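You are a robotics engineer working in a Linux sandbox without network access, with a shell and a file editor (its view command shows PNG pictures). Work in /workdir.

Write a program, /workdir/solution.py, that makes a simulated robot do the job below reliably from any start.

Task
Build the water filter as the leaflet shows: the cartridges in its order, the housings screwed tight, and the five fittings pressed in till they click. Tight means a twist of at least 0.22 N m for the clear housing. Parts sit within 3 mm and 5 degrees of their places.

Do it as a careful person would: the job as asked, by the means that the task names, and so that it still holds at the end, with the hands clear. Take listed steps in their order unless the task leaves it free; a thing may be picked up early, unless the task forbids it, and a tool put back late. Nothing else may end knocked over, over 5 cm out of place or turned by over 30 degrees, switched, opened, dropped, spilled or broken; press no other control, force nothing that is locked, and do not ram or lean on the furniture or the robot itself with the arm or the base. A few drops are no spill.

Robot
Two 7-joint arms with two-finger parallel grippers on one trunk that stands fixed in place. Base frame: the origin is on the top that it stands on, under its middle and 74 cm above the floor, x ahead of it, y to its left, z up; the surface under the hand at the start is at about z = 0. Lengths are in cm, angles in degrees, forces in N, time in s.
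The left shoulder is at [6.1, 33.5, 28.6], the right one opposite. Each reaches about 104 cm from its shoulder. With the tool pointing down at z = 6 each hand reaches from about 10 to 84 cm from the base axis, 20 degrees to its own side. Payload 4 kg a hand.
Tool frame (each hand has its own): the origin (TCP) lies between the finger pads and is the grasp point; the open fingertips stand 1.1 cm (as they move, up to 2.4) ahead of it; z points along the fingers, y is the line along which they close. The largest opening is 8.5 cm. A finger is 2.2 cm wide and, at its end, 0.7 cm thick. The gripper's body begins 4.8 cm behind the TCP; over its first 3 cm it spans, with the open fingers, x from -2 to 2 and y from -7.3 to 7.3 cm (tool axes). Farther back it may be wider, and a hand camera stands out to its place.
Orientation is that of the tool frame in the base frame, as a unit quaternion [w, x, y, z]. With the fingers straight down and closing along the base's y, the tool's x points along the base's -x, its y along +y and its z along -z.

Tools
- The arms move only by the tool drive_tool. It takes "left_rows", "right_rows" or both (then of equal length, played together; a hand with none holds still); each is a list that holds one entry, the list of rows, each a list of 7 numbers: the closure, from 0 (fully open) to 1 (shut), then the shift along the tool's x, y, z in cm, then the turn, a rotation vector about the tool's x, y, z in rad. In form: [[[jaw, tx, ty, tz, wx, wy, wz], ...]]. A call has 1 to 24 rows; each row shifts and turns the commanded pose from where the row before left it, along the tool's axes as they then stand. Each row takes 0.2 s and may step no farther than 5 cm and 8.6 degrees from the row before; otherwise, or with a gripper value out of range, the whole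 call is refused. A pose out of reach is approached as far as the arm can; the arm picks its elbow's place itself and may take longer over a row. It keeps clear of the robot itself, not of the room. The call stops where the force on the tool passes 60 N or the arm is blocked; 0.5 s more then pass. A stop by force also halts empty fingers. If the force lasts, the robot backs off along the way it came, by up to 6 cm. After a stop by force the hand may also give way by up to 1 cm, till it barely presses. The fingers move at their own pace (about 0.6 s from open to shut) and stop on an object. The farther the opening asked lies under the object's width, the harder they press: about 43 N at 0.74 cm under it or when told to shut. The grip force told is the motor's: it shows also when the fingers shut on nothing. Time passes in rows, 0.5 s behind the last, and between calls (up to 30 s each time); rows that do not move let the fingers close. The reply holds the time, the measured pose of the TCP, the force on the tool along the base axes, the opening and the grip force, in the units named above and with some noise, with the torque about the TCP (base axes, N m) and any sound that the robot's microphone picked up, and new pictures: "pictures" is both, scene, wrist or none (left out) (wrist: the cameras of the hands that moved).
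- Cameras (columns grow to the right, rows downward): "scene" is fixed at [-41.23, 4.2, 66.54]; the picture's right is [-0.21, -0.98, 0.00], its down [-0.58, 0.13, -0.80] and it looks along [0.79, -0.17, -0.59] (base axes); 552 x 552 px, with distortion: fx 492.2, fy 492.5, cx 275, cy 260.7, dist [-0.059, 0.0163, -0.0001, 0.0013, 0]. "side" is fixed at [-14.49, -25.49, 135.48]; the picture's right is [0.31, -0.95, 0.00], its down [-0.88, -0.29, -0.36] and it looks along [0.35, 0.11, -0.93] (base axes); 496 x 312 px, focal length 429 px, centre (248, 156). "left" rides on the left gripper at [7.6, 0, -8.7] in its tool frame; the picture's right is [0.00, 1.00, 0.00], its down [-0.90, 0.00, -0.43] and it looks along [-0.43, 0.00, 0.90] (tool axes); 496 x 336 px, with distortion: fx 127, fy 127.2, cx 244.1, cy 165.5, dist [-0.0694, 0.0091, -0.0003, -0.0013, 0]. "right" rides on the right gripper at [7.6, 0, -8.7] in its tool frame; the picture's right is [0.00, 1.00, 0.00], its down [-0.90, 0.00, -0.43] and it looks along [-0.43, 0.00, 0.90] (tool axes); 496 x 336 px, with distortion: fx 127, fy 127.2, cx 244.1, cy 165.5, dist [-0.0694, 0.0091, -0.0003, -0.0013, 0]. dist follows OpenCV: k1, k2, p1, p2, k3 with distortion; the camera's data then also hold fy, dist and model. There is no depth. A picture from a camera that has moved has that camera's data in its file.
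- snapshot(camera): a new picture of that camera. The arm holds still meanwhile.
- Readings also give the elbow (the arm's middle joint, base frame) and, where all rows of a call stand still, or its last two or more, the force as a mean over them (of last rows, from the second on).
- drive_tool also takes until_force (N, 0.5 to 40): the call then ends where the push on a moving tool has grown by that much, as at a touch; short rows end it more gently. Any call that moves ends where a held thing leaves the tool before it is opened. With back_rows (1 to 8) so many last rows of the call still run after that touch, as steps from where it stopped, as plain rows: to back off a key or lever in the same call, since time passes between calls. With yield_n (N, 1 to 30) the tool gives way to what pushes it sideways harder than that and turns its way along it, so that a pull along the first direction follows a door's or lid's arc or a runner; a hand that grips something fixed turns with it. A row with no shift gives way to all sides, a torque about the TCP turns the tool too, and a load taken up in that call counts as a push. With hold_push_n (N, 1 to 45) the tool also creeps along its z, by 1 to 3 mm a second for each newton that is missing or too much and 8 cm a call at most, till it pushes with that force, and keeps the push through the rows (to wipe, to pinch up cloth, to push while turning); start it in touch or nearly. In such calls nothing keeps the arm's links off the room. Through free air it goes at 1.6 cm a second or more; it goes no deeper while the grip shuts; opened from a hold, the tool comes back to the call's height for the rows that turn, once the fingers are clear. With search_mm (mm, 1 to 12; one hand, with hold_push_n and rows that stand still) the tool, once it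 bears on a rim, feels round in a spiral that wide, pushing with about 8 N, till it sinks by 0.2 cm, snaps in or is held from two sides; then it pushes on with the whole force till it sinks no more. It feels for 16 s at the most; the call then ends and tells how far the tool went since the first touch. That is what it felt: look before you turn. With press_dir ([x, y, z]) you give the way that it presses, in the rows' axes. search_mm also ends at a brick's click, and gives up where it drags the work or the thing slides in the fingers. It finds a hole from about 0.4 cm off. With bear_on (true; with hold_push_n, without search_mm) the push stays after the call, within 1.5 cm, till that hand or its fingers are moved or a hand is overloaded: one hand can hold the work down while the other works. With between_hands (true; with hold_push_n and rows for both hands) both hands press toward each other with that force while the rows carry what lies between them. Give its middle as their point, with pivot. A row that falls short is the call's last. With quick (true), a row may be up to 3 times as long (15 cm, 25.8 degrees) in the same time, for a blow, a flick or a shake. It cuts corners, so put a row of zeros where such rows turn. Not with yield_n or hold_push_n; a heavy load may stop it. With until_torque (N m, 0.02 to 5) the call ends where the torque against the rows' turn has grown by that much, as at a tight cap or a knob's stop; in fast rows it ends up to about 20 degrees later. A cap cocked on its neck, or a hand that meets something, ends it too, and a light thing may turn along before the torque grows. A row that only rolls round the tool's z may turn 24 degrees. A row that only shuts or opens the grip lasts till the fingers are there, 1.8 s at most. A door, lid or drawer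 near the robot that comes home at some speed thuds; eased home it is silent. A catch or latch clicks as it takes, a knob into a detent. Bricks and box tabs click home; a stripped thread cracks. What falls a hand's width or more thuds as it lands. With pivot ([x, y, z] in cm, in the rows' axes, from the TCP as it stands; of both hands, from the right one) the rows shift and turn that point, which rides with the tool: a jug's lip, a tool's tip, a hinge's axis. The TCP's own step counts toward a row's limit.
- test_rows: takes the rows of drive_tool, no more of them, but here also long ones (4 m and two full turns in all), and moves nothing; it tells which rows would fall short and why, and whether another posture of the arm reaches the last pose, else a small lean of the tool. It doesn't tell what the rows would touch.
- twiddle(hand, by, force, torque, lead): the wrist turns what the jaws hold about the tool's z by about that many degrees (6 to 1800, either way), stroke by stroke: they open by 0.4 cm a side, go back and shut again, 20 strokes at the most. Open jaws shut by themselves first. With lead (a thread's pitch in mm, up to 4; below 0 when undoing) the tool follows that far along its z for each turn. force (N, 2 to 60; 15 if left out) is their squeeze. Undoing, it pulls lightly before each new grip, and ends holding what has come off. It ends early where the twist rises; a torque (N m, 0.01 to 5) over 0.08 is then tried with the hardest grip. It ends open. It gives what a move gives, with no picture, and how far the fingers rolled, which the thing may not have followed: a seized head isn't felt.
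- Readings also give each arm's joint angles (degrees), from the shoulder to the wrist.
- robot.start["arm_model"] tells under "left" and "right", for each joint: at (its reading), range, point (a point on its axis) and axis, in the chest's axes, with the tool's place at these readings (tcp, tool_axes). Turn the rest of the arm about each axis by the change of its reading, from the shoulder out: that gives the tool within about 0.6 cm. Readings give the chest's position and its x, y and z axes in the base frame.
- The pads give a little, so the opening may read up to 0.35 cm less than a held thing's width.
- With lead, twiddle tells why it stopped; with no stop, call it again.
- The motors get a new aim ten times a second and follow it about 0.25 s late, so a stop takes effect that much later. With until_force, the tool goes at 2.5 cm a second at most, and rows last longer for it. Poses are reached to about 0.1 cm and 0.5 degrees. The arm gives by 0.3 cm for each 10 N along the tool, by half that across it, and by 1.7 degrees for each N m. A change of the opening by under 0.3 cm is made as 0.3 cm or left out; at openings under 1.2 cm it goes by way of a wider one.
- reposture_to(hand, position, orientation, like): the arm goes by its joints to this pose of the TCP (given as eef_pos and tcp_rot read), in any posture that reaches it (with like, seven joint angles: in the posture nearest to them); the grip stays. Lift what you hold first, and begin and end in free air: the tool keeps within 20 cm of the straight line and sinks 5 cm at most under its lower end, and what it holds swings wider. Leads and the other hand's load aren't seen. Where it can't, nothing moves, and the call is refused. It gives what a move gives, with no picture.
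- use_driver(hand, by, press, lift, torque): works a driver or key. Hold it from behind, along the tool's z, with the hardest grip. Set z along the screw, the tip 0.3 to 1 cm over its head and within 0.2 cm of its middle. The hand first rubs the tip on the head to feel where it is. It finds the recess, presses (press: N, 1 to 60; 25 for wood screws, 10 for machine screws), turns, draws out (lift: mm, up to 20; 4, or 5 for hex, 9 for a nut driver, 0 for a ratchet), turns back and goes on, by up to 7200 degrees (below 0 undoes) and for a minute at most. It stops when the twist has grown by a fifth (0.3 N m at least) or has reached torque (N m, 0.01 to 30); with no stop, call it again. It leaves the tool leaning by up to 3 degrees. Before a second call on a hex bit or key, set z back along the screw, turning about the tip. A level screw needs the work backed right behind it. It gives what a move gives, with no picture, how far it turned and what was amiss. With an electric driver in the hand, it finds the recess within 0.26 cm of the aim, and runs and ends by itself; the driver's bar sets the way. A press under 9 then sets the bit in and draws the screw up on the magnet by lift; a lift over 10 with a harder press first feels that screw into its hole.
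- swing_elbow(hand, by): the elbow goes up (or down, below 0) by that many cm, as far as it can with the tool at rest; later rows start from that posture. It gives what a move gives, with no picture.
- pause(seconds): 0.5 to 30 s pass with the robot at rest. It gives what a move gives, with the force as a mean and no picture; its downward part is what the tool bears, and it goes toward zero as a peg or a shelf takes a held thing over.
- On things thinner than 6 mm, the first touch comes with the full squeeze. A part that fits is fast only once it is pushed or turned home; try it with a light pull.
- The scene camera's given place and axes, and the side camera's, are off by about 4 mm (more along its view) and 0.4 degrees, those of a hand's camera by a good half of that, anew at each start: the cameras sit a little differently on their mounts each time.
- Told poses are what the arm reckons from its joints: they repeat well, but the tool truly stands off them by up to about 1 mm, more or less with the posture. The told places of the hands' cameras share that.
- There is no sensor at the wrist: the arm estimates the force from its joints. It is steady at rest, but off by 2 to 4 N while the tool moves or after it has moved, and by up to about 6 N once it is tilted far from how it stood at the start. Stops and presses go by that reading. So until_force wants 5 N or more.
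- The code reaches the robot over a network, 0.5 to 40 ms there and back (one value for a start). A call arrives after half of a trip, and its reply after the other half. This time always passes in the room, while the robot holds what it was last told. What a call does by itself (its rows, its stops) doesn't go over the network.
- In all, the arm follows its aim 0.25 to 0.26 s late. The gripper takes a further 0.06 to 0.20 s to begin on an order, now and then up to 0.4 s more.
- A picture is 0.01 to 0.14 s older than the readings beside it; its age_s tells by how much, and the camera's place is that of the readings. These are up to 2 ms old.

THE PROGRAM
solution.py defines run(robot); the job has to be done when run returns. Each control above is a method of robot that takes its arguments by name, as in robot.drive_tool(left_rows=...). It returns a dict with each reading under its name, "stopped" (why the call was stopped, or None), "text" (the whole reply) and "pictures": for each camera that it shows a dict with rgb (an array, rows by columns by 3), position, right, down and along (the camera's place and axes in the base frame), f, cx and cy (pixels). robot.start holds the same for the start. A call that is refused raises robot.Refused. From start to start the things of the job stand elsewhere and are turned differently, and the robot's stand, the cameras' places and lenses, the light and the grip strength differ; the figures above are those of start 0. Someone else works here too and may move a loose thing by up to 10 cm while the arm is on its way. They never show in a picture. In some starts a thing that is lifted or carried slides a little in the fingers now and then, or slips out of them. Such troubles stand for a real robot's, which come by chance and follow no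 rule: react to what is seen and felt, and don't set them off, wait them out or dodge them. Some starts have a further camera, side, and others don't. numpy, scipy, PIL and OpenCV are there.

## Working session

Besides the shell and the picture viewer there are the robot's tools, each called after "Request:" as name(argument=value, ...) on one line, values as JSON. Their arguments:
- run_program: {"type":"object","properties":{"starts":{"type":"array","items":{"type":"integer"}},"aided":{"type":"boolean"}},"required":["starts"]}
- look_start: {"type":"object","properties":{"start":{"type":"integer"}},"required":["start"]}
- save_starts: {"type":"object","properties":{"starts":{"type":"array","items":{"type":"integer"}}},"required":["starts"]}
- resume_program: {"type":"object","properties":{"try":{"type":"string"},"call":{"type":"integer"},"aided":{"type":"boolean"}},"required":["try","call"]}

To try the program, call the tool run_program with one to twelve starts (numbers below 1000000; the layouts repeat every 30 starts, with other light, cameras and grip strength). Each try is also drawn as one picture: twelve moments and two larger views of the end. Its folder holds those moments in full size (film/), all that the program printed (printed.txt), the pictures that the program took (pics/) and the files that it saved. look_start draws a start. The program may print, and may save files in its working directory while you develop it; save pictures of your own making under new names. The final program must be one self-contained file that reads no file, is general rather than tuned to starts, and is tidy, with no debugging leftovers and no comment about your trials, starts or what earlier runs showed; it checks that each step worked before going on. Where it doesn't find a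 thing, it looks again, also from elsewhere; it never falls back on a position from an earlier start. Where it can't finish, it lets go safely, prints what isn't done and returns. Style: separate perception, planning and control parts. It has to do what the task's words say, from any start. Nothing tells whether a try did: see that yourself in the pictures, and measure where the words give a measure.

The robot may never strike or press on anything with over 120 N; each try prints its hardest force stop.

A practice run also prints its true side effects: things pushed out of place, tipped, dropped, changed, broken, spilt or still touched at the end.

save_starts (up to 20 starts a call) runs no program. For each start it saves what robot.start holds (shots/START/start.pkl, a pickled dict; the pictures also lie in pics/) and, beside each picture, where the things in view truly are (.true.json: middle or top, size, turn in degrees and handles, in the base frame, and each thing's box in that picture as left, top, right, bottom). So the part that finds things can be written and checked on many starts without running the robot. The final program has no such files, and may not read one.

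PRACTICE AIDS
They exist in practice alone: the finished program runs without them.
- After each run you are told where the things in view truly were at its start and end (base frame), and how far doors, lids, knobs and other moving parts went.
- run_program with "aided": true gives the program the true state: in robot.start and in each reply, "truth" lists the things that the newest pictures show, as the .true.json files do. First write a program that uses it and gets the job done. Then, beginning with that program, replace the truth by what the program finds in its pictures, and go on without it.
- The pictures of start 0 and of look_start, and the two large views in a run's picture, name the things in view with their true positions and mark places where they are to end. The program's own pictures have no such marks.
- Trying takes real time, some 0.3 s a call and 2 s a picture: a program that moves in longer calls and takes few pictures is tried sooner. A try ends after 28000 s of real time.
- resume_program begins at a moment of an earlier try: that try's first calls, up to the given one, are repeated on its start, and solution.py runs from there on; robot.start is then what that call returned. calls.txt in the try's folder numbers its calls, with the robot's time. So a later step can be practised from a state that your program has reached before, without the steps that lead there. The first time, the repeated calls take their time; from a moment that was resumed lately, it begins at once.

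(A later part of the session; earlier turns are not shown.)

```bash
cd /workdir/dev; cat src/j_builder.py src/k_run.py
```

```text
class Builder:
    """Takes the parts to their seats, makes them fast and checks them."""

    ROUNDS = 12
    TOUCH, MOST_PUSH, TIGHT = 7.0, 52.0, 0.42

    def __init__(self, rig, pilot, scout, world):
        self.rig, self.pilot, self.scout, self.world = rig, pilot, scout, world
        self.current, self.widths, self.clicks_before, self.pressed_along = None, {}, 0, np.zeros(3)

    def install(self, seat):
        """Works on one seat till its part is fast. After a mishap it clears up and goes on from what it finds."""
        for arm in self.rig.arms.values():
            arm.dead_ends.clear()
        for _ in range(self.ROUNDS):
            try:
                self.clear_up()
                if seat.thing is None:
                    self.bring(seat)
                if seat.thing is not None:
                    self.fasten(seat)
                    seat.done = True
                    return
            except (Trouble, ValueError, IndexError) as trouble:
                print(f"{seat.name}: {trouble}")
                self.current = self.current if not isinstance(trouble, NoWay) else None
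                isinstance(trouble, Trouble) or print(__import__("traceback").format_exc()[-500:])  #DBG

    def clear_up(self):
        """Frees the hands: what they still hold is put down on the bench, and what they lost is looked for."""
        rig, pilot = self.rig, self.pilot
        for hand, thing in pilot.held.items():
            if thing is not None and self.holding(hand):
                rig.shift(hand, stance_of(self.world, replace(thing, at=pilot.held_pose(hand))).rise * EZ)
                try:
                    self.put_aside(hand)
                except NoWay as trouble:
                    print(f"the {thing.kind} stays in the hand: {trouble}")
            elif thing is not None:
                thing.at, pilot.held[hand] = pilot.held_pose(hand), None
                pilot.bumps.clear()
                rig.shift(hand, 5 * EZ)
                self.scout.look_for(thing)
        while pilot.bumps:
            self.scout.look_around(pilot.bumps.pop())

    def finish(self):
        """Leaves nothing in the hands: what finds no better place is lowered where it is."""
        try:
            self.clear_up()
        finally:
            for hand in HANDS:
                if self.pilot.held[hand] is not None:
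                    self.rig.shift(hand, (0.2 - self.rig.tip_height(hand)) * EZ, step=0.4, until_force=self.TOUCH)
                    self.let_go(hand, self.widths[hand])

    def holding(self, hand):
        return abs(self.rig.opening(hand) - self.widths[hand]) < min(0.5, 0.6 * self.widths[hand])

    # ---- taking a part

    def choose(self, seat):
        """The loose part that is easiest to bring to the seat; one that is already under way comes first."""
        world = self.world
        if not world.loose(seat.kind):
            self.scout.survey()
        things = [self.current] if self.current in world.loose(seat.kind) else world.loose(seat.kind)
        for direct_only in (True, False):
            offers = [(plan_move(self.rig.arms, world, thing, seat, direct_only), thing) for thing in things]
            offers = [offer for offer in offers if offer[0]]
            if offers:
                move, self.current = min(offers, key=lambda offer: offer[0].costs[0])
                return self.current, move
        self.current = None
        for thing in things:
            self.scout.locate(thing, least=2)
        raise Trouble("no grip is free" if things else "it can't be found")

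    def bring(self, seat):
        """Takes a part to its seat, or to a stop-over on the way there."""
        if not any(self.pilot.held.values()):
            thing, move = self.choose(seat)
            move = self.take(thing, seat, move)
            if move.stopover:
                return self.put_down(move.hand, [move.stopover])
        self.insert(max(HANDS, key=lambda hand: self.pilot.held[hand] is not None), seat)

    def take(self, thing, seat, move):
        """Measures a part from close by and grips it. Gives the move as it stands after these looks."""
        rig, pilot = self.rig, self.pilot
        thing.eyes.append(apply(way_out(thing.at @ move.tools[0], move.widths[0]), CAMERA_AT))
        views, doubted = self.scout.locate(thing, (move.hand,), opening=move.openings[0]), False
        for _ in range(4):
            move, planned = plan_move(rig.arms, self.world, thing, seat), thing.at
            if move is None:
                raise Trouble("no grip is free")
            tools = planned @ move.tools
            tails = np.stack([tools, shifted(tools, stance_of(self.world, thing).rise * EZ)], 1)
            k = self.come_before(move.hand, tools, move.costs, move.widths, move.openings, tails)
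            views = views[-2:] + [pilot.view(move.hand)]
            if not (self.scout.measure(thing, views) and self.scout.still_there(thing, views[-1]) or doubted):
                views, doubted = self.scout.locate(thing, least=2), True
                continue
            if thing.kind != "tap" and (thing.kind not in FACES or lean(planned) > 10 * DEG):
                thing.at = thing.at @ spun(heading((inverse(thing.at) @ planned)[:3, 0]))
            if norm(apply(thing.at, thing.shape.hull) - apply(planned, thing.shape.hull)).max() < 0.5:
                LOG(f"    take {thing.kind} {move.hand} cost {move.costs[k]:.1f} pitch {np.degrees(np.arccos(-move.tools[k][2, 2])):.0f} width {move.widths[k]} open {move.openings[k]:.1f} via {move.stopover and move.stopover.at[:3, 3]}")  #DBG
                self.close_in(move.hand, thing.at @ move.tools[k])
                if thing.kind == "seal":
                    rig.shift(move.hand, 0.4 * rig.tool(move.hand)[:3, 2], step=0.1, until_force=5)
                self.grasp(move.hand, thing, move.tools[k], move.widths[k])
                self.lift(move.hand, stance_of(self.world, thing).rise)
                return move
        raise Trouble("the part's place stays unsure")

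    def come_before(self, hand, tools, costs, widths, openings, tails):
        """Brings the open hand before the best of these tool poses and tells which that is."""
        k = self.pilot.go(hand, way_out(tools, widths), costs, tails, openings[0])
        if abs(self.rig.opening(hand) - openings[k]) > 0.15:
            self.rig.grip(hand, openings[k])
        return k

    def close_in(self, hand, goal):
        """Moves along the fingers to the goal; backs out if they meet something on the way."""
        rig, start = self.rig, self.rig.tool(hand)
        depth = (goal - start)[:3, 3] @ goal[:3, 2]
        rig.line(hand, goal @ pose((0.3 - depth) * EZ))
        for short, step in ((1.2, 0.5), (0.0, 0.25)):
            if rig.line(hand, goal @ pose(-short * EZ), step=step, until_force=self.TOUCH + 1)["stopped"]:
                break
        if norm((rig.tool(hand) - goal)[:3, 3]) > 0.3:
            rig.line(hand, start)
            raise Trouble("the fingers met something")

    def grasp(self, hand, thing, grip, width):
        """Closes the fingers. The pads set the part square between them; the rest is as it was measured."""
        rig = self.rig
        self.widths[hand] = width
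        rig.grip(hand, 0.0)
        LOG(f"    grasp width {rig.opening(hand):.2f} of {width:.2f} error {(inverse(thing.at @ grip) @ rig.tool(hand))[:3, 3]} force {rig.force(hand)} grip {rig.state[hand + '_grip_force']}")  #DBG
        if not self.holding(hand):
            self.let_go(hand, width)
            raise Trouble("the grip missed")
        offset = inverse(rig.tool(hand)) @ thing.at @ grip
        squared = pose(offset[:3, 3] * [1, 0, 1], about(EY, to_rotvec(offset[:3, :3])[1]))
        self.pilot.held[hand], self.pilot.in_hand[hand] = thing, squared @ inverse(grip)
        thing.built = False

    def lift(self, hand, height):
        reply = self.rig.shift(hand, height * EZ, step=1.2)
        if reply["stopped"] or not self.holding(hand):
            raise Trouble("the part slipped as it was lifted")

    def let_go(self, hand, width, opening=None):
        """Opens the fingers and draws them back. What they held stays where it is."""
        rig, thing = self.rig, self.pilot.held[hand]
        if thing is not None:
            thing.at, self.pilot.held[hand] = self.pilot.held_pose(hand), None
        rig.grip(hand, opening or width + 1.0)
        rig.line(hand, way_out(rig.tool(hand), width), step=1.5)

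    # ---- setting a part down

    def carry(self, hand, stance):
        """Takes the held part to just over a stance, turned about its axis as suits the arm."""
        rig, width = self.rig, self.widths[hand]
        spins = np.arange(30) * 12 * DEG
        tools = np.tile(spun(spins) @ inverse(self.pilot.in_hand[hand]), (2, 1, 1, 1))
        grips = Grips(tools, np.outer([0, 5], np.ones(30)), np.full(2, width), width + np.array([1.6, 0.8]))
        solids = self.pilot.solids(hand)
        for raised in (0, 0.15, 0.3, 0.55, 1.0):
            higher = replace(stance, at=shifted(stance.at, raised * EZ), tilt=np.pi)
            costs = stance_costs(rig.arms[hand], solids, grips, higher)
            if np.isfinite(costs).any():
                break
        costs = costs + facing_cost(stance.faces, spins)
        order = np.argsort(costs.min(0))[:min(16, np.isfinite(costs.min(0)).sum())]
        if not len(order):
            raise NoWay("the hand has no room there")
        tools = stance.at @ tools[0, order]
        k = self.pilot.go(hand, shifted(tools, stance.rise * EZ), costs.min(0)[order], tools[:, None])
        return grips.openings[costs[:, order[k]].argmin()]

    def sink(self, hand, height, floor, step=0.2, aside=np.zeros(3)):
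        """Lowers the held part's origin to a height, as far as the fingertips allow. Tells whether it touched."""
        drop = min(self.pilot.held_pose(hand)[2, 3] - height, self.rig.tip_height(hand) - floor)
        if drop < 0.03:
            return False
        stopped = self.rig.shift(hand, aside - drop * EZ, step=step, until_force=self.TOUCH)["stopped"]
        if not self.holding(hand):
            raise Trouble("the part slipped out")
        return bool(stopped)

    def put_down(self, hand, stances):
        """Sets the held part on the bench in the first of these stances that the arm can get to."""
        thing = self.pilot.held[hand]
        for stance in stances:
            try:
                opening = self.carry(hand, stance)
            except NoWay:
                continue
            self.check_grip(hand, self.pilot.view(hand))
            self.rig.line(hand, self.squared_up(hand, shifted(stance.at, 3.0 * EZ)))
            low = apply(stance.at, thing.shape.hull)[:, 2].min()
            if not self.sink(hand, stance.at[2, 3] + 0.6, stance.floor, 0.5):
                self.sink(hand, stance.at[2, 3] - low - 0.3, stance.floor)
            self.let_go(hand, self.widths[hand], opening)
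            thing.at = shifted(thing.at, -apply(thing.at, thing.shape.hull)[:, 2].min() * EZ)
            return
        raise NoWay("there is no place to put it down")

    def put_aside(self, hand):
        thing = replace(self.pilot.held[hand], at=self.pilot.held_pose(hand))
        self.put_down(hand, (stance for rest in rests_on_the_way(thing.kind) for stance in
                             stopovers(self.world, self.pilot.solids(), [self.rig.arms[hand]], thing, rest, 6)))

    def squared_up(self, hand, at):
        """The tool's pose that puts the held part's origin and axis on those of a pose, with the least turn."""
        now = self.pilot.held_pose(hand)
        return pose(at[:3, 3], swing(now[:3, 2], at[:3, 2]) @ now[:3, :3]) @ inverse(self.pilot.in_hand[hand])

    def check_grip(self, hand, view):
        """Finds in the hand's own picture whether the part has slid or swung between the pads."""
        pilot, tool, shape = self.pilot, self.rig.tool(hand), self.pilot.held[hand].shape
        pads = apply(tool, (tip_reach(self.widths[hand]) - 0.6) * EZ)
        at = pilot.held_pose(hand)
        sideways = 0.2 * (pilot.held[hand].kind == "knob")
        same, support = fit(shape, at, [view], [0, sideways, 0, 0, 0, 0], tool[:3, :3], pads, (2, 1.5))
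        slid, better = same, support
        for reaches in ((2.5, 1.5), (7, 4, 2.5, 1.5)):
            found, met = fit(shape, same, [view], [0.15, 0, 0.6, 0, 0.15, 0], tool[:3, :3], pads, reaches)
            slid, better = (found, met) if met > 1.35 * better + 0.05 else (slid, better)
        change = inverse(tool @ pose(apply(inverse(tool), pads))) @ slid @ inverse(at) @ tool @ pose(apply(inverse(tool), pads))  #DBG
        LOG(f"    in hand {support:.2f} free {better:.2f} change {change[:3, 3]} pitch {np.degrees(to_rotvec(change[:3, :3])[1]):.1f} width {self.rig.opening(hand)}")  #DBG
        pilot.in_hand[hand] = inverse(tool) @ slid

    def insert(self, hand, seat):
        """Measures the seat, lines the held part up over it and lowers it in."""
        rig, pilot, scout, world = self.rig, self.pilot, self.scout, self.world
        thing, fitting = pilot.held[hand], FITS[seat.kind]
        self.clicks_before, self.pressed_along = rig.clicks, np.zeros(3)
        for _ in range(3):
            views = scout.pair(world.pose_of(seat, fitting.entry)[:3, 3], 16, (hand,))
            self.check_grip(hand, views[-1])
            scout.track_manifold(views)
            opening = self.carry(hand, seat_stance(world, seat))
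            views.append(pilot.view(hand))
            self.check_grip(hand, views[-1])
            if scout.track_manifold(views[-1:]) < 0.6:
                break
        scout.track_manifold(views)
        self.thread_on(hand, seat, scout.mouth(seat, views))
        seat.thing, thing.built, thing.at = thing, True, pilot.held_pose(hand)
        if seat.kind != "housing":
            self.let_go(hand, self.widths[hand], opening)

    def thread_on(self, hand, seat, mouth):
        """Lowers the held part through its seat's mouth to where it is let go."""
        rig, fitting, foot = self.rig, FITS[seat.kind], lambda: self.pilot.held_pose(hand)[:3, 3]
        bottom = fitting.home + 0.3 if seat.kind in PORTS else fitting.release - 0.3
        rig.line(hand, self.squared_up(hand, pose(mouth + (fitting.entry + 1.4) * EZ)))
        for height in (fitting.entry + 0.9, fitting.entry + 0.4):
            self.sink(hand, height, fitting.fingers, 0.5, (mouth - foot()) * [1, 1, 0])
        LOG(f"    lined up {(foot() - mouth)} lean {np.degrees(lean(self.pilot.held_pose(hand))):.1f}")  #DBG
        aside = (mouth - foot()) * [1, 1, 0]
        for tries_left in (3, 2, 1, 0):
            touched = self.sink(hand, max(fitting.entry - 0.8, bottom), fitting.fingers, 0.15, aside)
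            LOG(f"    entered {touched} {(foot() - mouth)} force {rig.force(hand)}")  #DBG
            held_up = touched or rig.tip_height(hand) > fitting.fingers + 0.2
            if not held_up or foot()[2] < max(fitting.entry - 0.45, fitting.release + 0.2):
                break
            if not tries_left:
                raise Trouble("it doesn't find the way onto its seat")
            self.feel_for_mouth(hand, seat, mouth)
            aside = np.zeros(3)
        if seat.kind not in PORTS:
            aside = (self.world.pose_of(seat, 0.0)[:3, 3] - mouth) * (fitting.mouth is TUBE_END)
            self.sink(hand, fitting.release + 0.6, fitting.fingers, 0.45, aside)
        touched = self.sink(hand, bottom, fitting.fingers)
        LOG(f"    down {foot() - self.world.pose_of(seat, 0.0)[:3, 3]} force {rig.force(hand)} tips {rig.tip_height(hand):.2f}")  #DBG
        if foot()[2] > (min(fitting.release + 0.8, fitting.drop) if touched else fitting.drop):
            raise Trouble("it doesn't go down onto its seat")

    def feel_for_mouth(self, hand, seat, mouth):
        """The part bears on a rim. It feels round for the way in, but hops on a tube, which would sway along."""
        rig, foot = self.rig, lambda: self.pilot.held_pose(hand)[:3, 3]
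        if FITS[seat.kind].mouth is not TUBE_END:
            rig.stand(hand, 3, hold_push_n=10, search_mm=4, press_dir=(-rig.tool(hand)[2, :3]).tolist())
            if norm((foot() - mouth)[:2]) > 0.6:
                raise Trouble("it has slid off its seat")
            return
        chances, drift, level = Chances(mouth), np.zeros(3), foot()[2]
        chances.rule_out(foot())
        rig.shift(hand, 0.7 * EZ)
        origin, aim = shifted(rig.tool(hand), -foot()), foot()
        for _ in range(25):
            here, there = aim * [1, 1, 0], chances.likeliest() - drift
            hop = [aim] + [place + (level + height) * EZ for place, height in (
                (here, 0.45), (here, 0.45), (there, 0.45), (there, 0.2), (there, 0.0), (there, -0.15), (there, -0.3))]
            stopped, aim = rig.drive(hand, shifted(origin, np.array(hop)))["stopped"], hop[-1]
            LOG(f"    hop {_} aim {(there - mouth)[:2]} landed {(foot() - mouth)} force {rig.force(hand)[2]}")  #DBG
            if stopped or not self.holding(hand):
                raise Trouble("the part slipped on the tube's end")
            if foot()[2] < level - 0.15:
                return
            chances.rule_out(foot())
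            drift += 0.3 * ((foot() - there) * [1, 1, 0] - drift)
            level = foot()[2]

    # ---- making a part fast

    def fasten(self, seat):
        if seat.kind == "housing":
            self.screw(seat)
        elif seat.kind in PORTS:
            self.click_in(seat)
        elif seat.kind != "seal" or not any(self.press(seat) and self.scout.sits(seat) for _ in range(4)):
            self.inspect(seat)

    def inspect(self, seat, views=()):
        """Checks in pictures that the part is on its seat. If it isn't, it counts as loose again."""
        thing, axis = seat.thing, self.world.pose_of(seat, 0.0)[:2, 3]
        seated, seen = self.scout.confirm(seat, list(views))
        if seated:
            return
        if seen and norm(thing.at[:2, 3] - axis) < 0.8 and not plan_move(self.rig.arms, self.world, thing, seat):
            raise Trouble("it sits askew")
        seat.thing, thing.built = None, False
        if not seen:
            self.scout.look_for(thing)
        raise Trouble("it isn't on its seat")

    def click_in(self, seat):
        """Turns a fitting as the leaflet shows and presses it till it clicks."""
        if seat.kind in FACES:
            self.face(seat)
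        if self.rig.clicks == self.clicks_before:
            self.press(seat)
        self.inspect(seat)
        if self.rig.clicks == self.clicks_before:
            raise Trouble("no click was heard")

    def reach_for(self, thing, grips, stances, extra=0.0):
        """Brings a hand round a part, or onto it, in a grip that suits all these stances of the part."""
        offers = []
        for hand in HANDS:
            solids = self.world.solids(without=[thing]) + [Balls(self.rig.arms[other(hand)].column, 0.5)]
            costs = extra + np.max([stance_costs(self.rig.arms[hand], solids, grips, stance) for stance in stances], 0)
            trip = 0.03 * norm(self.rig.tool(hand)[:3, 3] - thing.centre)
            offers.append((costs.min(initial=np.inf) + trip, hand, costs))
        least, hand, costs = min(offers, key=lambda offer: offer[0])
        if not np.isfinite(least):
            raise NoWay("no hand has room there")
        g, a = np.unravel_index(np.argsort(costs, None)[:min(20, np.isfinite(costs).sum())], costs.shape)
        tails = np.stack([stance.at @ grips.tools[g, a] for stance in stances], 1)
        k = self.come_before(hand, tails[:, 0], costs[g, a], grips.widths[g], grips.openings[g], tails)
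        self.close_in(hand, tails[k, 0])
        return hand, grips.tools[g[k], a[k]], grips.widths[g[k]]

    def face(self, seat):
        """Turns a fitting that stands loose in its port till it faces as the leaflet shows."""
        rig, world, thing, faces, fitting = self.rig, self.world, seat.thing, FACES[seat.kind], FITS[seat.kind]
        for _ in range(6):
            views = self.scout.pair(apply(thing.at, min(thing.shape.hull[:, 2].max(), 8.0) * EZ), 14)
            self.inspect(seat, views)
            thing.at = facing(seat.kind, thing.at, views)
            angle = -wrap(faces * world.spin_of(thing)) / faces
            LOG(f"    face {seat.kind} off by {np.degrees(angle):.1f}")  #DBG
            if abs(angle) < 1.8 * DEG or rig.clicks > self.clicks_before:
                return
            start = Stance(world.pose_of(seat, fitting.home + 0.15) @ spun(world.spin_of(thing)), fitting.fingers, 0.0)
            grips = shortlist(grips_of(seat.kind), start, start)
            for share in (1, 0.6, 0.35, 0.2):
                stances = [replace(start, at=start.at @ spun(a))
                           for a in np.linspace(0, share * angle, 2 + int(abs(share * angle) / (25 * DEG)))]
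                try:
                    hand, grip, width = self.reach_for(thing, grips, stances)
                except NoWay:
                    continue
                self.grasp(hand, replace(thing, at=start.at), grip, width)
                turn = start.at @ spun(np.linspace(0, share * angle, 12)) @ inverse(start.at)
                rig.drive(hand, resample(turn @ rig.tool(hand)))
                thing.at = self.pilot.held_pose(hand)
                self.let_go(hand, width)
                break

    def press(self, seat):
        """Pushes a part home with the fingertips, harder step by step. Tells whether it got there."""
        rig, thing, fitting, ring = self.rig, seat.thing, FITS[seat.kind], seat.kind == "seal"
        grips = presses_of(seat.kind)
        spin = spun(self.world.spin_of(thing))
        above, home = (self.world.pose_of(seat, z) @ spin for z in (fitting.release + 0.6, fitting.home))
        again = 12 * np.abs((home @ grips.tools)[..., :3, 1] @ self.pressed_along)
        stances = [Stance(at, 0.0, 0.0) for at in (above, shifted(above if ring else home, 0.3 * EZ))]
        hand, grip, width = self.reach_for(thing, grips, stances, again)
        start, goal = rig.tool(hand), home @ grip
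        self.pressed_along = start[:3, 1]
        rig.line(hand, shifted(goal, -0.3 * EZ), step=0.2, until_force=self.TOUCH)
        idle, most = rig.force(hand)[2], 36.0 if ring else self.MOST_PUSH
        for step in range(14):
            push, off = rig.force(hand)[2] - idle, (rig.tool(hand) - goal)[:3, 3]
            LOG(f"    press push {push:.0f} off {off} w {rig.opening(hand)} clicks {rig.clicks - self.clicks_before}")  #DBG
            spread = rig.opening(hand) - width
            arrived = off[2] < 0.12 and push > 10 and spread < 0.3 if ring else rig.clicks > self.clicks_before
            if arrived or push > most - 3 or off[2] < -0.45 or spread > 0.55:
                break
            down, along = min(7 if ring else 11, most - push) * -EZ, rig.tool(hand)[:3, 2]
            aim = shifted(rig.tool(hand), 0.02 * (down + (down @ along) * along) - 0.7 * off * [1, 1, 0])
            wiggle = ring * (push > 10) * (-1) ** (step // 2) * 7 * DEG
            if rig.line(hand, turned(aim, about(EZ, wiggle), home[:3, 3]))["stopped"]:
                break
        rig.shift(hand, (0.04 * rig.force(hand)[2] + 0.2) * EZ)
        if ring:
            rig.grip(hand, width + 1.6)
        rig.shift(hand, max((start - rig.tool(hand))[2, 3], 0.3) * EZ)
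        rig.line(hand, way_out(start, width), step=1.5)
        return arrived

    def screw(self, seat):
        """Runs a housing down its thread and tightens it. One that doesn't get down is unscrewed and taken off."""
        rig, pilot, thing, fitting = self.rig, self.pilot, seat.thing, FITS[seat.kind]
        hand = next((hand for hand in HANDS if pilot.held[hand] is thing), None)
        if hand is None:
            stance = Stance(self.world.pose_of(seat, thing.at[2, 3]), fitting.fingers, 0.0, DEG)
            hand, _, self.widths[hand] = self.reach_for(thing, shortlist(grips_of("housing"), stance, stance), [stance])
        width, pilot.held[hand] = self.widths[hand], None
        for _ in range(3):
            stopped = rig.call("twiddle", hand=hand, by=1200, force=25, torque=0.15, lead=3)["stopped"]
            if stopped:
                break
        tight = bool(stopped) and rig.opening(hand) > width and self.tighten(hand, width)
        if rig.opening(hand) < width / 2:
            seat.thing, thing.built, pilot.held[hand] = None, False, thing
            raise Trouble("it has left the fingers")
        rig.grip(hand, width + 0.8)
        thing.at = self.world.pose_of(seat, self.feel_level(hand, fitting.home + LID_TOP) - LID_TOP)
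        high = thing.at[2, 3] > fitting.home + 0.35
        LOG(f"    housing tight {tight} foot {thing.at[2, 3]:.2f}")  #DBG
        if high and (tight or not stopped):
            rig.call("twiddle", hand=hand, by=-1300, force=45, lead=-3)
            rig.grip(hand, 0.0)
            if self.holding(hand):
                seat.thing, thing.built, pilot.held[hand] = None, False, thing
                pilot.in_hand[hand] = inverse(rig.tool(hand)) @ self.world.pose_of(seat, rig.tip_height(hand) - 9.8)
                raise Trouble("it doesn't run down its thread")
        self.let_go(hand, width)
        if high or not tight:
            raise Trouble("it isn't down and tight")

    def feel_level(self, hand, expected):
        """Lowers the fingertips till they touch, and lifts them again. Gives the height of the touch."""
        rig = self.rig
        rig.shift(hand, (expected - 0.6 - rig.tip_height(hand)) * EZ, step=0.12, until_force=self.TOUCH)
        level = rig.tip_height(hand)
        rig.shift(hand, 0.6 * EZ)
        return level

    def tighten(self, hand, width):
        """Turns in small steps till the twist is well over what counts as tight; a push keeps the manifold still."""
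        rig, arm = self.rig, self.rig.arms[hand]

        def roll(angle):
            rig.drive(hand, spun(np.linspace(0, angle, int(abs(angle) / ROW_ROLL) + 2)))
            return rig.twist(hand)

        for _ in range(4):
            spare = arm.limits[6, 1] - rig.joints(hand)[6] * np.sign(arm.axes[6].sum())
            roll(min(spare - 80 * DEG, 0) - 20 * DEG)
            idle, twists = np.mean([roll(4 * DEG) for _ in range(5)]), [0.0, 0.0]
            rig.grip(hand, 0.0)
            if not self.holding(hand):
                break
            rig.shift(hand, -1.0 * EZ)
            while len(twists) < 14 and np.mean(twists[-3:]) < self.TIGHT:
                twists.append(roll(4 * DEG) - idle)
            LOG(f"    twists {np.array(twists[2:])} idle {idle:.2f} force {rig.force(hand)}")  #DBG
            rig.shift(hand, 1.0 * EZ, opening=width + 1.5)
            if np.mean(twists[-3:]) > 0.7 * self.TIGHT:
                return True
        return False
def first_look(rig):
    """The manifold's pose, from the pictures of the start or else from new ones with the hands raised."""
    views = [rig.view(camera, picture) for camera, picture in rig.robot.start["pictures"].items()]
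    for _ in range(3):
        at, score = find_manifold(views)
        LOG(f"manifold score {score:.2f}")  #DBG
        if score > 0.35:
            return at
        for hand in HANDS:
            rig.line(hand, turned(shifted(rig.tool(hand), 5 * EZ), about(EZ, -0.8), rig.tool(hand)[:3, 3]))
        views = [rig.view(camera) for camera in rig.robot.start["pictures"]]
    raise Trouble("the manifold can't be found")


def run(robot):
    rig, seats = Rig(robot), []
    try:
        world = World(first_look(rig))
        pilot = Pilot(rig, world)
        scout = Scout(rig, pilot, world)
        builder = Builder(rig, pilot, scout, world)
        scout.survey(scout.calibrate_cameras())
        seats = seats_in_order(scout.read_leaflet())
        for seat in seats:
            builder.install(seat)
            if seat.thing is None and seat.kind not in PORTS:
                break
        builder.finish()
    except Trouble as trouble:
        print(f"Stopped: {trouble}.")
    undone = [seat.name for seat in seats if not seat.done] if seats else ["the whole filter"]
    print(f"Not done: {', '.join(undone)}." if undone else "The filter is built.")
```

```bash
cd /workdir/dev; cat src/g_rig.py src/h_pilot.py src/i_scout.py; cat fake.py
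```

```text
# ======================================================================================
# Control: the robot
# ======================================================================================

class Trouble(Exception):
    """A step that didn't go as planned."""


class NoWay(Trouble):
    """There is no free path or no room for a hand."""


class Rig:
    """The robot's controls, in terms of poses, and its newest readings."""

    def __init__(self, robot):
        self.robot, self.state = robot, dict(robot.start)
        self.arms = {h: Arm(robot.start["arm_model"][h], np.array(robot.start["chest position"])) for h in HANDS}
        self.asked = {h: FULL_OPENING for h in HANDS}
        self.mounts = {h: np.eye(4) for h in HANDS}
        self.clicks = 0
        self.bench = np.c_[box_points((0, -50), (56, 50), 2.0), np.zeros(28 * 50)]

    def call(self, control, **arguments):
        try:
            reply = getattr(self.robot, control)(**arguments)
        except self.robot.Refused as refusal:
            raise Trouble(f"{control} was refused: {refusal}")
        self.state.update(reply)
        self.clicks += any(line.startswith("heard") and ("snap" in line or "click" in line)
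                           for line in reply.get("text", "").splitlines())
        return reply

    def tool(self, hand):
        w, *xyz = self.state[f"{hand}_tcp_rot"]
        return pose(self.state[f"{hand}_eef_pos"], Rotation.from_quat([*xyz, w]).as_matrix())

    def joints(self, hand):
        return np.radians(self.state[f"{hand}_joint angles"])

    def opening(self, hand):
        return min(self.state[f"{hand}_gripper_width"], FULL_OPENING)

    def force(self, hand):
        return np.array(self.state[f"{hand}_force"])

    def twist(self, hand):
        return self.state[f"{hand}_wrist_torque"][2]

    def body(self, hand):
        return np.concatenate([self.arms[hand].link_balls(self.joints(hand)),
                               moved(self.tool(hand), hand_balls(self.opening(hand)))])

    def view(self, camera, picture=None, load=None):
        picture = picture or self.call("snapshot", camera=camera)["pictures"][camera]
        blockers = [MAST_FOOT, MAST_POLE]
        for hand in HANDS:
            body = self.body(hand)
            blockers += [self.arms[hand].column, body[:-len(CAMERA_BODY)] if hand == camera else body]
        if load is not None:
            eye = np.r_[picture["position"], 0]
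            blockers.append(eye + (load - eye) * (1 + 1.5 * load[:, 3] / norm((load - eye)[:, :3]))[:, None])
        view = View(picture, np.concatenate(blockers), self.bench, camera)
        view.frame = view.told @ self.mounts.get(camera, np.eye(4))
        return view

    def drive(self, hand, poses, opening=None, **options):
        """Plays a chain of poses that begins at the tool's, one row for each step. Gives the last reply."""
        if opening is not None:
            self.asked[hand] = float(np.clip(opening, 0, FULL_OPENING))
        steps = inverse(poses[:-1]) @ poses[1:]
        rows = np.c_[np.full(len(steps), 1 - self.asked[hand] / FULL_OPENING), steps[:, :3, 3],
                     to_rotvec(steps[:, :3, :3])]
        for part in np.array_split(rows, -(-len(rows) // 24)):
            reply = self.call("drive_tool", **{f"{hand}_rows": [part.tolist()]}, **options)
            if reply["stopped"]:
                break
        return reply

    def turn_joints(self, hand, goal):
        """Takes an arm to a posture in short moves of its joints. Tells whether it moved at all."""
        start = self.joints(hand)
        for i, q in enumerate(np.linspace(start, goal, 2 + int(np.abs(goal - start).max() / (45 * DEG)))[1:]):
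            tool = self.arms[hand].forward(q)
            x, y, z, w = Rotation.from_matrix(tool[:3, :3]).as_quat()
            try:
                self.call("reposture_to", hand=hand, position=tool[:3, 3].tolist(), orientation=[w, x, y, z],
                          like=np.degrees(q).tolist())
            except Trouble:
                LOG("    reposture refused", np.degrees(q))  #DBG
                return i > 0
        return True

    def line(self, hand, goal, opening=None, step=ROW_STEP, **options):
        return self.drive(hand, resample([self.tool(hand), goal], step), opening, **options)

    def stand(self, hand, rows=1, opening=None, **options):
        return self.drive(hand, np.tile(np.eye(4), (rows + 1, 1, 1)), opening, **options)

    def grip(self, hand, opening):
        self.stand(hand, opening=opening)
        return self.opening(hand)

    def shift(self, hand, by, **options):
        return self.line(hand, shifted(self.tool(hand), by), **options)

    def tip_height(self, hand):
        fingers = moved(self.tool(hand), finger_balls(self.opening(hand)))
        return (fingers[:, 2] - fingers[:, 3]).min()

    def miss(self, hand, goal):
        """How far the tool stands from a pose; a degree counts as a fifth of a cm."""
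        return rows_needed(np.array([self.tool(hand), goal]), 1.0, 5 * DEG)[0]
def other(hand):
    return HANDS[1 - HANDS.index(hand)]


class Pilot:
    """Moves the hands through free room and takes pictures."""

    def __init__(self, rig, world):
        self.rig, self.world = rig, world
        self.held = {hand: None for hand in HANDS}
        self.in_hand = {hand: np.eye(4) for hand in HANDS}
        self.bumps = []

    def solids(self, hand=None):
        """What a hand has to keep clear of, the other arm's column included but not its links."""
        columns = [Balls(self.rig.arms[h].column, 0.5) for h in HANDS if h != hand]
        unknown = [] if self.world.surveyed or hand is None else [Block(np.eye(4), (-200, -200, 0), (200, 200, 11.5))]
        return self.world.solids(without=self.held.values()) + columns + unknown

    def surroundings(self, hand):
        body = self.rig.body(other(hand))
        links = len(Arm.LINKS)
        return self.solids(hand) + [Balls(body[1:links], 1.5), Balls(body[links:], 1.5)]

    def moving_body(self, hand, opening=None):
        """The hand and its load, in the tool's frame."""
        body = hand_balls(max(self.rig.opening(hand), opening or 0))
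        if self.held[hand] is None:
            return body
        skin = apply(self.in_hand[hand], self.held[hand].shape.hull[::2])
        return np.concatenate([body, np.c_[skin, np.zeros(len(skin))]])

    def plan(self, hand, goals, costs, tails=None, opening=None):
        rig = self.rig
        return find_path(rig.arms[hand], self.surroundings(hand), rig.joints(hand), rig.tool(hand),
                         self.moving_body(hand, opening), goals, costs, tails)

    def follow(self, hand, path, opening=None):
        """Plays a path, in shorter stretches near the walls. Leaves off where the elbow goes another way."""
        arm, poses = self.rig.arms[hand], path.poses
        while len(poses) > 1:
            joints = [self.rig.joints(hand)]
            for target in poses[1:]:
                joints.append(arm.follow(joints[-1], target)[0])
            joints = np.array(joints)
            if poses is not path.poses and (arm.spare(joints).min() < DEG or
                                            link_gap(arm, self.surroundings(hand), joints).min() < 0):
                return
            room = gaps(self.world.walls(), arm.link_balls(joints), 40.0, bench=False).min(1)
            rows = max(3, np.argmin(np.r_[room > 1.5 * np.arange(len(room)) - 3, False]) - 1)
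            reply = self.rig.drive(hand, poses[:rows + 1], opening)
            self.dbg = getattr(self, "dbg", []) + [(hand, poses[:rows + 1], joints[:rows + 1], self.rig.joints(hand), self.rig.joints(other(hand)))]  #DBG
            if reply["stopped"]:
                self.bumps.append(self.rig.tool(hand)[:3, 3])
                raise Trouble(f"the {hand} arm was stopped on its way: {reply['stopped']}")
            poses = poses[rows:]

    def go(self, hand, goals, costs, tails=None, opening=None):
        """Takes the hand to the best of the goals and tells which that is."""
        rig, arm = self.rig, self.rig.arms[hand]

        def onward(q, tool):
            return find_path(arm, self.solids(hand), q, tool, self.moving_body(hand, opening), goals, costs, tails)

        wanted = arm.link_balls(arm.solve(goals[:3], np.zeros(len(goals[:3]))))[:, 2:]
        self.make_room(other(hand), np.concatenate([*wanted, *moved(goals[:3], PALM)]), 5.0)
        if abs(arm.swivel(rig.joints(hand))) > 25 * DEG:
            self.raise_elbow(hand)
        remedies = [self.clear_way, self.raise_elbow, self.clear_way, self.detour, self.clear_way, self.reposture,
                    self.detour, self.clear_way, self.reposture, self.clear_way]
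        untried, fussy = iter(remedies), True
        for _ in range(len(remedies) + 3):
            path = self.plan(hand, goals, costs, tails, opening)
            if path is not None and fussy and turned_over(path.joints[-1]) > 0.5:
                fussy = False
                self.reposture(hand, goals[path.goal], onward)
            elif path is not None:
                self.follow(hand, path, opening)
                if rig.miss(hand, goals[path.goal]) < 0.8:
                    return path.goal
            elif not any(remedy(hand, goals[0], onward) for remedy in untried):
                break
        arm.dead_ends.append(arm.wrist(goals))
        raise NoWay(f"the {hand} hand finds no way")

    def clear_way(self, hand, goal, onward):
        """Moves the other arm away from the path that this one would take if it were alone."""
        path = onward(self.rig.joints(hand), self.rig.tool(hand))
        if path is None:
            return False
        swept = self.rig.arms[hand].body(path.joints[::2], FULL_OPENING)
        return self.make_room(other(hand), np.concatenate(swept[:, np.r_[2:len(Arm.LINKS), -18:0]]), 6.0)

    def make_room(self, hand, wanted, enough):
        """Moves an idle arm away from the balls that the other one is going to fill. Tells whether it did."""
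        arm, reach = self.rig.arms[hand], 18.0
        claim = [Balls(wanted)]
        now = gaps(claim, self.rig.body(hand)[2:], reach, bench=False).min()
        if now > enough:
            return False
        tools = resting_poses(arm)
        bodies = arm.body(arm.solve(tools, np.zeros(len(tools))), FULL_OPENING)[:, 2:]
        room = gaps(claim, bodies, reach, bench=False).min(1)
        return self.go_best(hand, tools, np.where(room > now + 1, 0.8 * (reach - room), np.inf))

    def go_best(self, hand, tools, costs):
        """Goes to a good one of these poses, if there is a plain path. Tells whether it did."""
        order, costs = pick_goals(self.rig.arms[hand], self.surroundings(hand), self.rig.tool(hand),
                                  self.moving_body(hand), tools, costs, len(tools))
        for first in range(0, len(order), 20):
            path = self.plan(hand, tools[order[first:first + 20]], costs[first:first + 20])
            if path is not None:
                self.follow(hand, path)
                return True
        return False

    def way_points(self, hand, goal):
        """Free poses from which a goal might be reached, high ones near it first."""
        arm = self.rig.arms[hand]
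        height, inward, yaw = grid((17, 26), (0, 9, 18), np.arange(4) * np.pi / 2)
        homeward = unit((arm.shoulder - goal[:3, 3]) * [1, 1, 0])
        near = goal[:3, 3] * [1, 1, 0] + np.outer(height, EZ) + np.outer(inward, homeward)
        tools = np.concatenate([pose(near, tool_rotation(yaw + yaw_and_tilt(goal)[0])), resting_poses(arm)])
        order, _ = pick_goals(arm, self.solids(hand), goal, self.moving_body(hand), tools, np.zeros(len(tools)), 60)
        return tools[order]

    def detour(self, hand, goal, onward):
        """Goes to a pose from which there is a path to the goal, or else just backs away."""
        rig, arm = self.rig, self.rig.arms[hand]
        for tool in self.way_points(hand, goal)[::4]:
            path = find_path(arm, self.solids(hand), rig.joints(hand), rig.tool(hand), self.moving_body(hand),
                             tool[None], np.zeros(1))
            if path is not None and onward(path.joints[-1], tool) is not None:
                self.clear_way(hand, tool, lambda *_: path)
                if self.go_best(hand, tool[None], np.zeros(1)):
                    return True
        tools = resting_poses(arm)
        return self.go_best(hand, tools, np.where(norm((tools - rig.tool(hand))[:, :3, 3]) > 10, 0, np.inf))

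    def raise_elbow(self, hand, *_):
        arm, q = self.rig.arms[hand], self.rig.joints(hand)
        swept = arm.solve(np.tile(self.rig.tool(hand), (8, 1, 1)), np.linspace(arm.swivel(q), 0, 8))
        room = link_gap(arm, self.surroundings(hand), swept)
        rise = np.diff(arm.link_balls(swept[[0, -1]])[:, 5, 2])[0]
        worthwhile = rise > 1.0 and room.min() > min(1.0, room[0] - 0.1)
        if worthwhile:
            self.rig.call("swing_elbow", hand=hand, by=float(rise))
        return worthwhile

    def reposture(self, hand, goal, onward):
        """Unwinds the arm's joints in free air, into a posture from which there is a plain path to the goal."""
        rig, arm = self.rig, self.rig.arms[hand]
        tools = np.repeat(self.way_points(hand, goal), 3, 0)
        fresh = arm.solve(tools, np.resize([0, -25 * DEG, 25 * DEG], len(tools)))
        costs = np.abs(fresh - rig.joints(hand)).max(1) + strain(arm, fresh) + 0.02 * np.arange(len(tools))
        solids, body, tries = self.surroundings(hand), self.moving_body(hand), 0
        for i in np.argsort(costs):
            swept = np.linspace(rig.joints(hand), fresh[i], 40)
            room = np.minimum(link_gap(arm, solids, swept), gaps(solids, moved(arm.forward(swept), body)).min(1))
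            if (room > np.minimum(2.5, room[0] - 0.1 + 0.3 * np.arange(len(room)))).all() and tries < 15:
                tries += 1
                path = onward(arm.follow(fresh[i], tools[i])[0], tools[i])
                if path is not None and turned_over(path.joints[-1]) < 0.5:
                    return rig.turn_joints(hand, fresh[i])
        return False

    def look(self, target, distance, hands=HANDS, earlier=(), yaw=None, opening=None):
        """Brings a hand's camera to a point and takes a picture."""
        tools, costs = looking_poses(self.solids(), target, distance, earlier, yaw)
        offers = []
        for hand in hands:
            order, each = pick_goals(self.rig.arms[hand], self.solids(hand), self.rig.tool(hand),
                                     self.moving_body(hand, opening), tools, costs)
            if len(order):
                trip = 0.03 * norm(self.rig.tool(hand)[:3, 3] - target)
                offers.append((each.min() + trip, hand, tools[order], each))
        if not offers:
            raise NoWay("no camera can be brought there")
        _, hand, goals, each = min(offers, key=lambda offer: offer[0])
        self.go(hand, goals, each, opening=opening)
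        return self.view(hand)

    def view(self, hand):
        thing = self.held[hand]
        load = None if thing is None else moved(self.held_pose(hand), BULKS[thing.kind].balls())
        return self.rig.view(hand, load=load)

    def held_pose(self, hand):
        return self.rig.tool(hand) @ self.in_hand[hand]
class Scout:
    """Finds and measures things, taking the cameras to where they are needed."""

    SURVEY_SPOTS = ((44, 20), (44, -15), (15, -20), (12, 20), (-14, -20), (-16, 20), (-43, -15), (-43, 20))

    def __init__(self, rig, pilot, world):
        self.rig, self.pilot, self.world = rig, pilot, world

    def glance(self, target, distance, hands=HANDS, **wishes):
        """One view in a list, or none if no camera gets there."""
        try:
            return [self.pilot.look(target, distance, hands, **wishes)]
        except NoWay:
            return []

    def pair(self, target, distance, hands=HANDS):
        """Views of a point from two sides."""
        views = [self.pilot.look(target, distance, hands)]
        return views + self.glance(target, distance, hands, earlier=[views[0].eye])

    def calibrate_cameras(self):
        """Shows the manifold to each hand's camera from four sides, which tells how that sits on its mount."""
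        rig, world, views = self.rig, self.world, []
        spots = box_points(BENCH_LOW, BENCH_HIGH - [0, 20], 2.5)
        rig.bench = apply(world.room, np.c_[spots, np.zeros(len(spots))])
        line = apply(world.manifold, np.linspace((-13, -1, 3.5), (13, -1, 3.5), 14))
        for hand in HANDS:
            target = line[np.abs(norm((line - rig.arms[hand].shoulder)[:, :2]) - 44).argmin()]
            yaws = yaw_and_tilt(rig.tool(hand))[0] + np.copysign(np.arange(4) * np.pi / 2, rig.joints(hand)[6])
            for yaw in yaws:
                views += self.glance(target, 22, (hand,), yaw=yaw)
        self.track_manifold(views[-2:])
        at = fit(MANIFOLD, world.manifold, views, [1, 1, 0, 0, 0, 0.05], reaches=(6, 4))[0]
        world.manifold = calibrate(MANIFOLD, at, views, rig.mounts)
        return views

    def survey(self, views=()):
        """Looks over the whole bench for the leaflet, the racks and the parts that aren't known."""
        world, views = self.world, list(views)
        for spot in self.SURVEY_SPOTS:
            views += self.glance(apply(world.room, (*spot, 0.0)), 28)
        if not world.surveyed:
            world.leaflet = find_leaflet(views, world.leaflet)
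        self.take_stock(views, world.surveyed)
        world.surveyed = True

    def look_around(self, centre, radius=14.0):
        """Takes stock again where something has been moved or has fallen."""
        target = centre * [1, 1, 0] + 2 * EZ
        views = self.glance(target, 24)
        views += self.glance(target, 24, earlier=[view.eye for view in views])
        if views:
            self.take_stock(views, True, centre, radius)

    def look_for(self, thing):
        """Looks for a part round its last place, and then all over the bench."""
        self.world.things.remove(thing)
        missing = self.world.missing(thing.kind)
        self.look_around(thing.centre)
        if self.world.missing(thing.kind) >= missing:
            self.survey()

    def take_stock(self, views, anywhere, centre=None, radius=None):
        """Brings the world up to date from the views. While parts are missing it adds views of doubtful spots."""
        world, visited = self.world, []
        if world.surveyed:
            self.track_manifold(views)
        plan = world.plan_of(views, centre, radius)
        world.racks = find_racks(plan, world.open_bench(plan), world.racks if world.surveyed else {})
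        for thing in world.loose():
            near = best_views(views, thing.centre, 3)
            if near and near[0].scale(thing.centre) > 3.5 and settle(thing.kind, thing.at, near)[1] < 0.6 * SURE:
                world.things.remove(thing)
        for _ in range(8 if centre is None else 2):
            doubtful = world.take_stock(plan)
            doubtful = world.take_stock(plan, True) if anywhere else doubtful
            if not any(map(world.missing, KIT)):
                break
            coverage = cv2.blur(plan.coverage(), (7, 7))
            poor = plan.peaks(np.where(world.in_reach(plan, self.rig.arms), 1 / (1 + coverage), 0), 9, 12, 0)
            targets = [thing.centre for thing in doubtful[:3]] + [plan.points[cell].astype(float) for cell in poor]
            for target in targets:
                if all(norm(target - earlier) > 4 for earlier in visited):
                    visited.append(target)
                    views = views + self.glance(target, 20)
                    break
            plan = world.plan_of(views, centre, radius)
        for thing in doubtful if anywhere else ():
            near = best_views(views, thing.centre, 3)
            if near and world.missing(thing.kind):
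                thing.at, score = tumble(thing.kind, thing.at, near, 1.5)
                LOG(f"    tumble {thing.kind} {score:.2f} at {thing.centre} lean {np.degrees(lean(thing.at)):.0f}")  #DBG
                if score > 1.5 * SURE and world.has_room_for(thing):
                    world.things.append(thing)

    def read_leaflet(self):
        """The order of the cartridges from the gauge's end."""
        target, readings, eyes = apply(self.world.leaflet @ LEAFLET_LEAN, CARTRIDGE_DRAWINGS[1]), [], []
        for distance in (18, 18, 24, 14):
            for view in self.glance(target, distance, earlier=eyes[-1:]):
                eyes.append(view.eye)
                readings.append(read_cartridges(view, self.world.leaflet))
                if readings[-1][1] > 0.25:
                    return readings[-1][0]
        order, clearness = max(readings, key=lambda reading: reading[1], default=(None, 0))
        if clearness < 0.1:
            raise Trouble("the leaflet can't be read")
        return order

    def track_manifold(self, views):
        """Follows the manifold, which stands loose. Tells how far it has gone."""
        world, shape = self.world, self.world.assembly()
        at, support = fit(shape, world.manifold, views, [0.5, 0.5, 0, 0, 0, 0.02], reaches=(5, 3, 1.5))
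        LOG(f"    manifold support {support:.2f} moved {apply(inverse(world.manifold), at[:3, 3])[:2]} {np.degrees(heading((inverse(world.manifold) @ at)[:3, 0])):.2f}")  #DBG
        if support < 0.18:
            guess = find_manifold(views + [self.rig.view("scene")])[0]
            found, better = fit(shape, guess, views, [1, 1, 0, 0, 0, 0.05], reaches=(7, 4, 3, 1.5))
            at = found if better > 1.5 * support + 0.05 else at if support > 0.1 else world.manifold
        gone = norm(apply(at, shape.a) - apply(world.manifold, shape.a)).max()
        world.move_manifold(at)
        return gone

    def mouth(self, seat, views):
        """The point, at the bench's level, over which a part has to be lowered to meet its seat."""
        world, shape = self.world, FITS[seat.kind].mouth
        at = world.pose_of(seat, 0.0)
        if shape is TUBE_END:
            tubes = [thing for thing in world.things if thing.built and thing.kind == "tube"]
            tube = min(tubes, key=lambda thing: norm(thing.centre - at[:3, 3]))
            at[:2, 3] = apply(tube.at, (0, 0, TUBE_TOP - PLATE_TOP))[:2]
        if shape is not None:
            found, support = fit(shape, at, views, [0.4, 0.4, 0, 0, 0, 0], reaches=(4, 2.5, 1.5))
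            LOG(f"    mouth support {support:.2f} off axis {apply(inverse(world.pose_of(seat, 0.0)), found[:3, 3])[:2]} singles", *[(lambda f: f"{(f[0] - found)[:2, 3]}{f[1]:.2f}")(fit(shape, found, [v], [0.4, 0.4, 0, 0, 0, 0], reaches=(2, 1.5))) for v in views])  #DBG
            if support < 0.12:
                raise Trouble("its seat can't be made out")
            at = found
        return at[:3, 3]

    def measure(self, thing, views):
        """Finds a part's pose round its last place, at rest or leaning. Tells whether it was made out."""
        world, kind = self.world, thing.kind
        plan = world.plan_of(views, thing.centre, 3.0)
        near = norm((plan.points - thing.centre)[..., :2]) < 3.0
        floors = [(z, cells & near, rests) for z, cells, rests in world.floors(plan, kind, [thing])]
        at, score = settle(kind, thing.at, views)
        finds = [(at, 1.1 * score)] + search(kind, plan, floors, 2)
        at, score = best_of(finds)
        if len(views) > 1:
            if kind == "tap" or abs(np.sin(2 * lean(at))) > 0.1:
                at = match(kind, at, views, [0.3, 0.3, 0.2, 0.08, 0.08, 0.08], (3, 2, 1.5))[0]
            free, better = best_of(leaning(kind, guess, views) for guess, _ in finds[:5])
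            LOG(f"    leaning {better:.2f} lean {np.degrees(lean(free)):.0f} {'TAKEN' * bool(better > 1.35 * score + 0.05)}")  #DBG
            at, score = (free, better) if better > 1.35 * score + 0.05 else (at, score)
        LOG(f"    locate {kind} score {score:.2f} newest {match(kind, at, views[-1:], np.zeros(6), (1.5,))[1]:.2f} lean {np.degrees(lean(at)):.0f} at {apply(at, thing.shape.middle)} moved {apply(at, thing.shape.middle) - thing.centre}")  #DBG
        if score > SURE:
            thing.at = facing(kind, at, views)
        return score > SURE

    def locate(self, thing, hands=HANDS, least=1, **wishes):
        """Looks at a part from ever new sides till it is made out. If it isn't, it is looked for and the step ends."""
        views = []
        for _ in range(3):
            views += self.glance(thing.centre, 16, hands, earlier=thing.eyes[-3:], **wishes)
            thing.eyes += [view.eye for view in views[-1:]]
            if len(views) >= least and self.measure(thing, views):
                return views
        if views:
            self.look_for(thing)
            raise Trouble("the part is no longer where it was")
        return views

    def still_there(self, thing, view):
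        return match(thing.kind, thing.at, [view], np.zeros(6), (1.5,))[1] > 0.4 * SURE

    def on_seat(self, seat, views):
        """The pose in which the part would sit on its seat, and how well the pictures agree."""
        kind, sway = seat.kind, 0.05 * (seat.kind in ("tube", "tap"))
        self.track_manifold(views)
        home, shape = self.world.pose_of(seat, FITS[kind].home), SEATED.get(kind, seat.thing.shape)
        slack = [0.02 if sway else 0.3] * 2 + [0, sway, sway, 0.2 * (kind == "tap")]
        at, score = scored(shape, home @ spun(self.world.spin_of(seat.thing)), views, slack, pivot=home[:3, 3])
        if PORT_LOOKS.get(kind) == MARKS[kind]:
            bore = Shape([drum(PORT_TOP - 0.05, PORT_TOP, 0.35, PORT_LOOKS[kind])])
            LOG(f"    bore covered {likeness(bore, self.world.pose_of(seat, 0.0), views):.2f}")  #DBG
            score *= ramp(likeness(bore, self.world.pose_of(seat, 0.0), views), 0.5, 0.8)
        LOG(f"    inspect {kind} score {score:.2f} off {(at - home)[:3, 3]} lean {np.degrees(lean(at)):.1f}")  #DBG
        return at, score * (norm((at - home)[:3, 3]) < 0.4)

    def sits(self, seat, views=None):
        """Whether the pictures, or else one new picture, clearly show the part on its seat."""
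        thing, home = seat.thing, self.world.pose_of(seat, FITS[seat.kind].home)
        at, score = self.on_seat(seat, views or [self.pilot.look(apply(home, thing.shape.middle), 17)])
        sure = score > (1.5 if seat.kind == "seal" else 1.0) * SURE
        thing.at = at if sure else thing.at
        return sure

    def confirm(self, seat, views):
        """Whether the part is on its seat, and whether it is seen at all. In doubt other poses are weighed too."""
        thing, home = seat.thing, self.world.pose_of(seat, FITS[seat.kind].home)
        target = apply(home, thing.shape.middle)
        views = views or [self.pilot.look(target, 17)]
        for _ in range(2):
            if self.sits(seat, views):
                return True, True
            views = views + self.glance(target, 15, earlier=[view.eye for view in views])
        at, score = self.on_seat(seat, views)
        other_pose, other_score = tumble(seat.kind, at, views)
        apart = cdist(apply(at, thing.shape.hull), apply(other_pose, thing.shape.hull)).min(1).max()
        LOG(f"    confirm {score:.2f} against {other_score:.2f} apart {apart:.2f} at {(inverse(home) @ other_pose)[:3, 3]} lean {np.degrees(lean(other_pose)):.0f}")  #DBG
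        seated = score > 0.1 and (apart < 0.65 or other_score < 1.3 * score + 0.05)
        thing.at = at if seated else other_pose
        return seated, seated or other_score > SURE
"""kinematic stand-in for the robot, to test planning offline"""
from tv import *
class Fake:
    class Refused(Exception): pass
    def __init__(s,start):
        s.start=load(start); s.q={h:np.radians(s.start[h+'_joint angles']) for h in HANDS}; s.w={h:8.5 for h in HANDS}; s.t=0; s.hold={h:0 for h in HANDS}
    def reply(s):
        r={'t':s.t,'stopped':None,'text':''}
        for h in HANDS:
            T=ARMS[h].forward(s.q[h]); x,y,z,w=Rotation.from_matrix(T[:3,:3]).as_quat()
            r.update({h+'_eef_pos':T[:3,3].round(2).tolist(),h+'_tcp_rot':[w,x,y,z],h+'_joint angles':np.degrees(s.q[h]).tolist(),h+'_gripper_width':max(s.w[h],s.hold[h]),h+'_force':[0,0,0],h+'_wrist_torque':[0,0,0]})
        return r
    def drive_tool(s,**k):
        for h in HANDS:
            if h+'_rows' in k:
                T=ARMS[h].forward(s.q[h])
                for row in k[h+'_rows'][0]:
                    assert norm(np.array(row[1:4]))<5 and (norm(np.array(row[4:]))<8.6*DEG or norm(np.array(row[1:6]))<1e-6)
                    T0=T
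                    for f in (.5,1):
                        T=T0@pose(np.array(row[1:4])*f,from_rotvec(np.array(row[4:])*f)); s.q[h]=np.clip(ARMS[h].follow(s.q[h],T,3)[0],*ARMS[h].limits.T)
                    s.w[h]=8.5*(1-row[0]); s.t+=.2
        s.t+=.5; return s.reply()
    def swing_elbow(s,hand,by):
        a=ARMS[hand]; q=s.q[hand]; s.q[hand]=np.clip(a.solve(a.forward(q),np.zeros(()),False,q[5]<0),*a.limits.T); s.t+=3; return s.reply()
    def reposture_to(s,hand,position,orientation,like): s.q[hand]=np.radians(like); s.t+=8; return s.reply()
    def snapshot(s,camera):
        p=dict(s.start['pictures'][camera])
        if camera in HANDS:
            T=ARMS[camera].forward(s.q[camera]); p.update(position=apply(T,CAMERA_AT),right=T[:3,1],down=T[:3,:3]@[-.903,0,-.43],along=T[:3,:3]@[-.43,0,.903])
        return {'pictures':{camera:p}}
```

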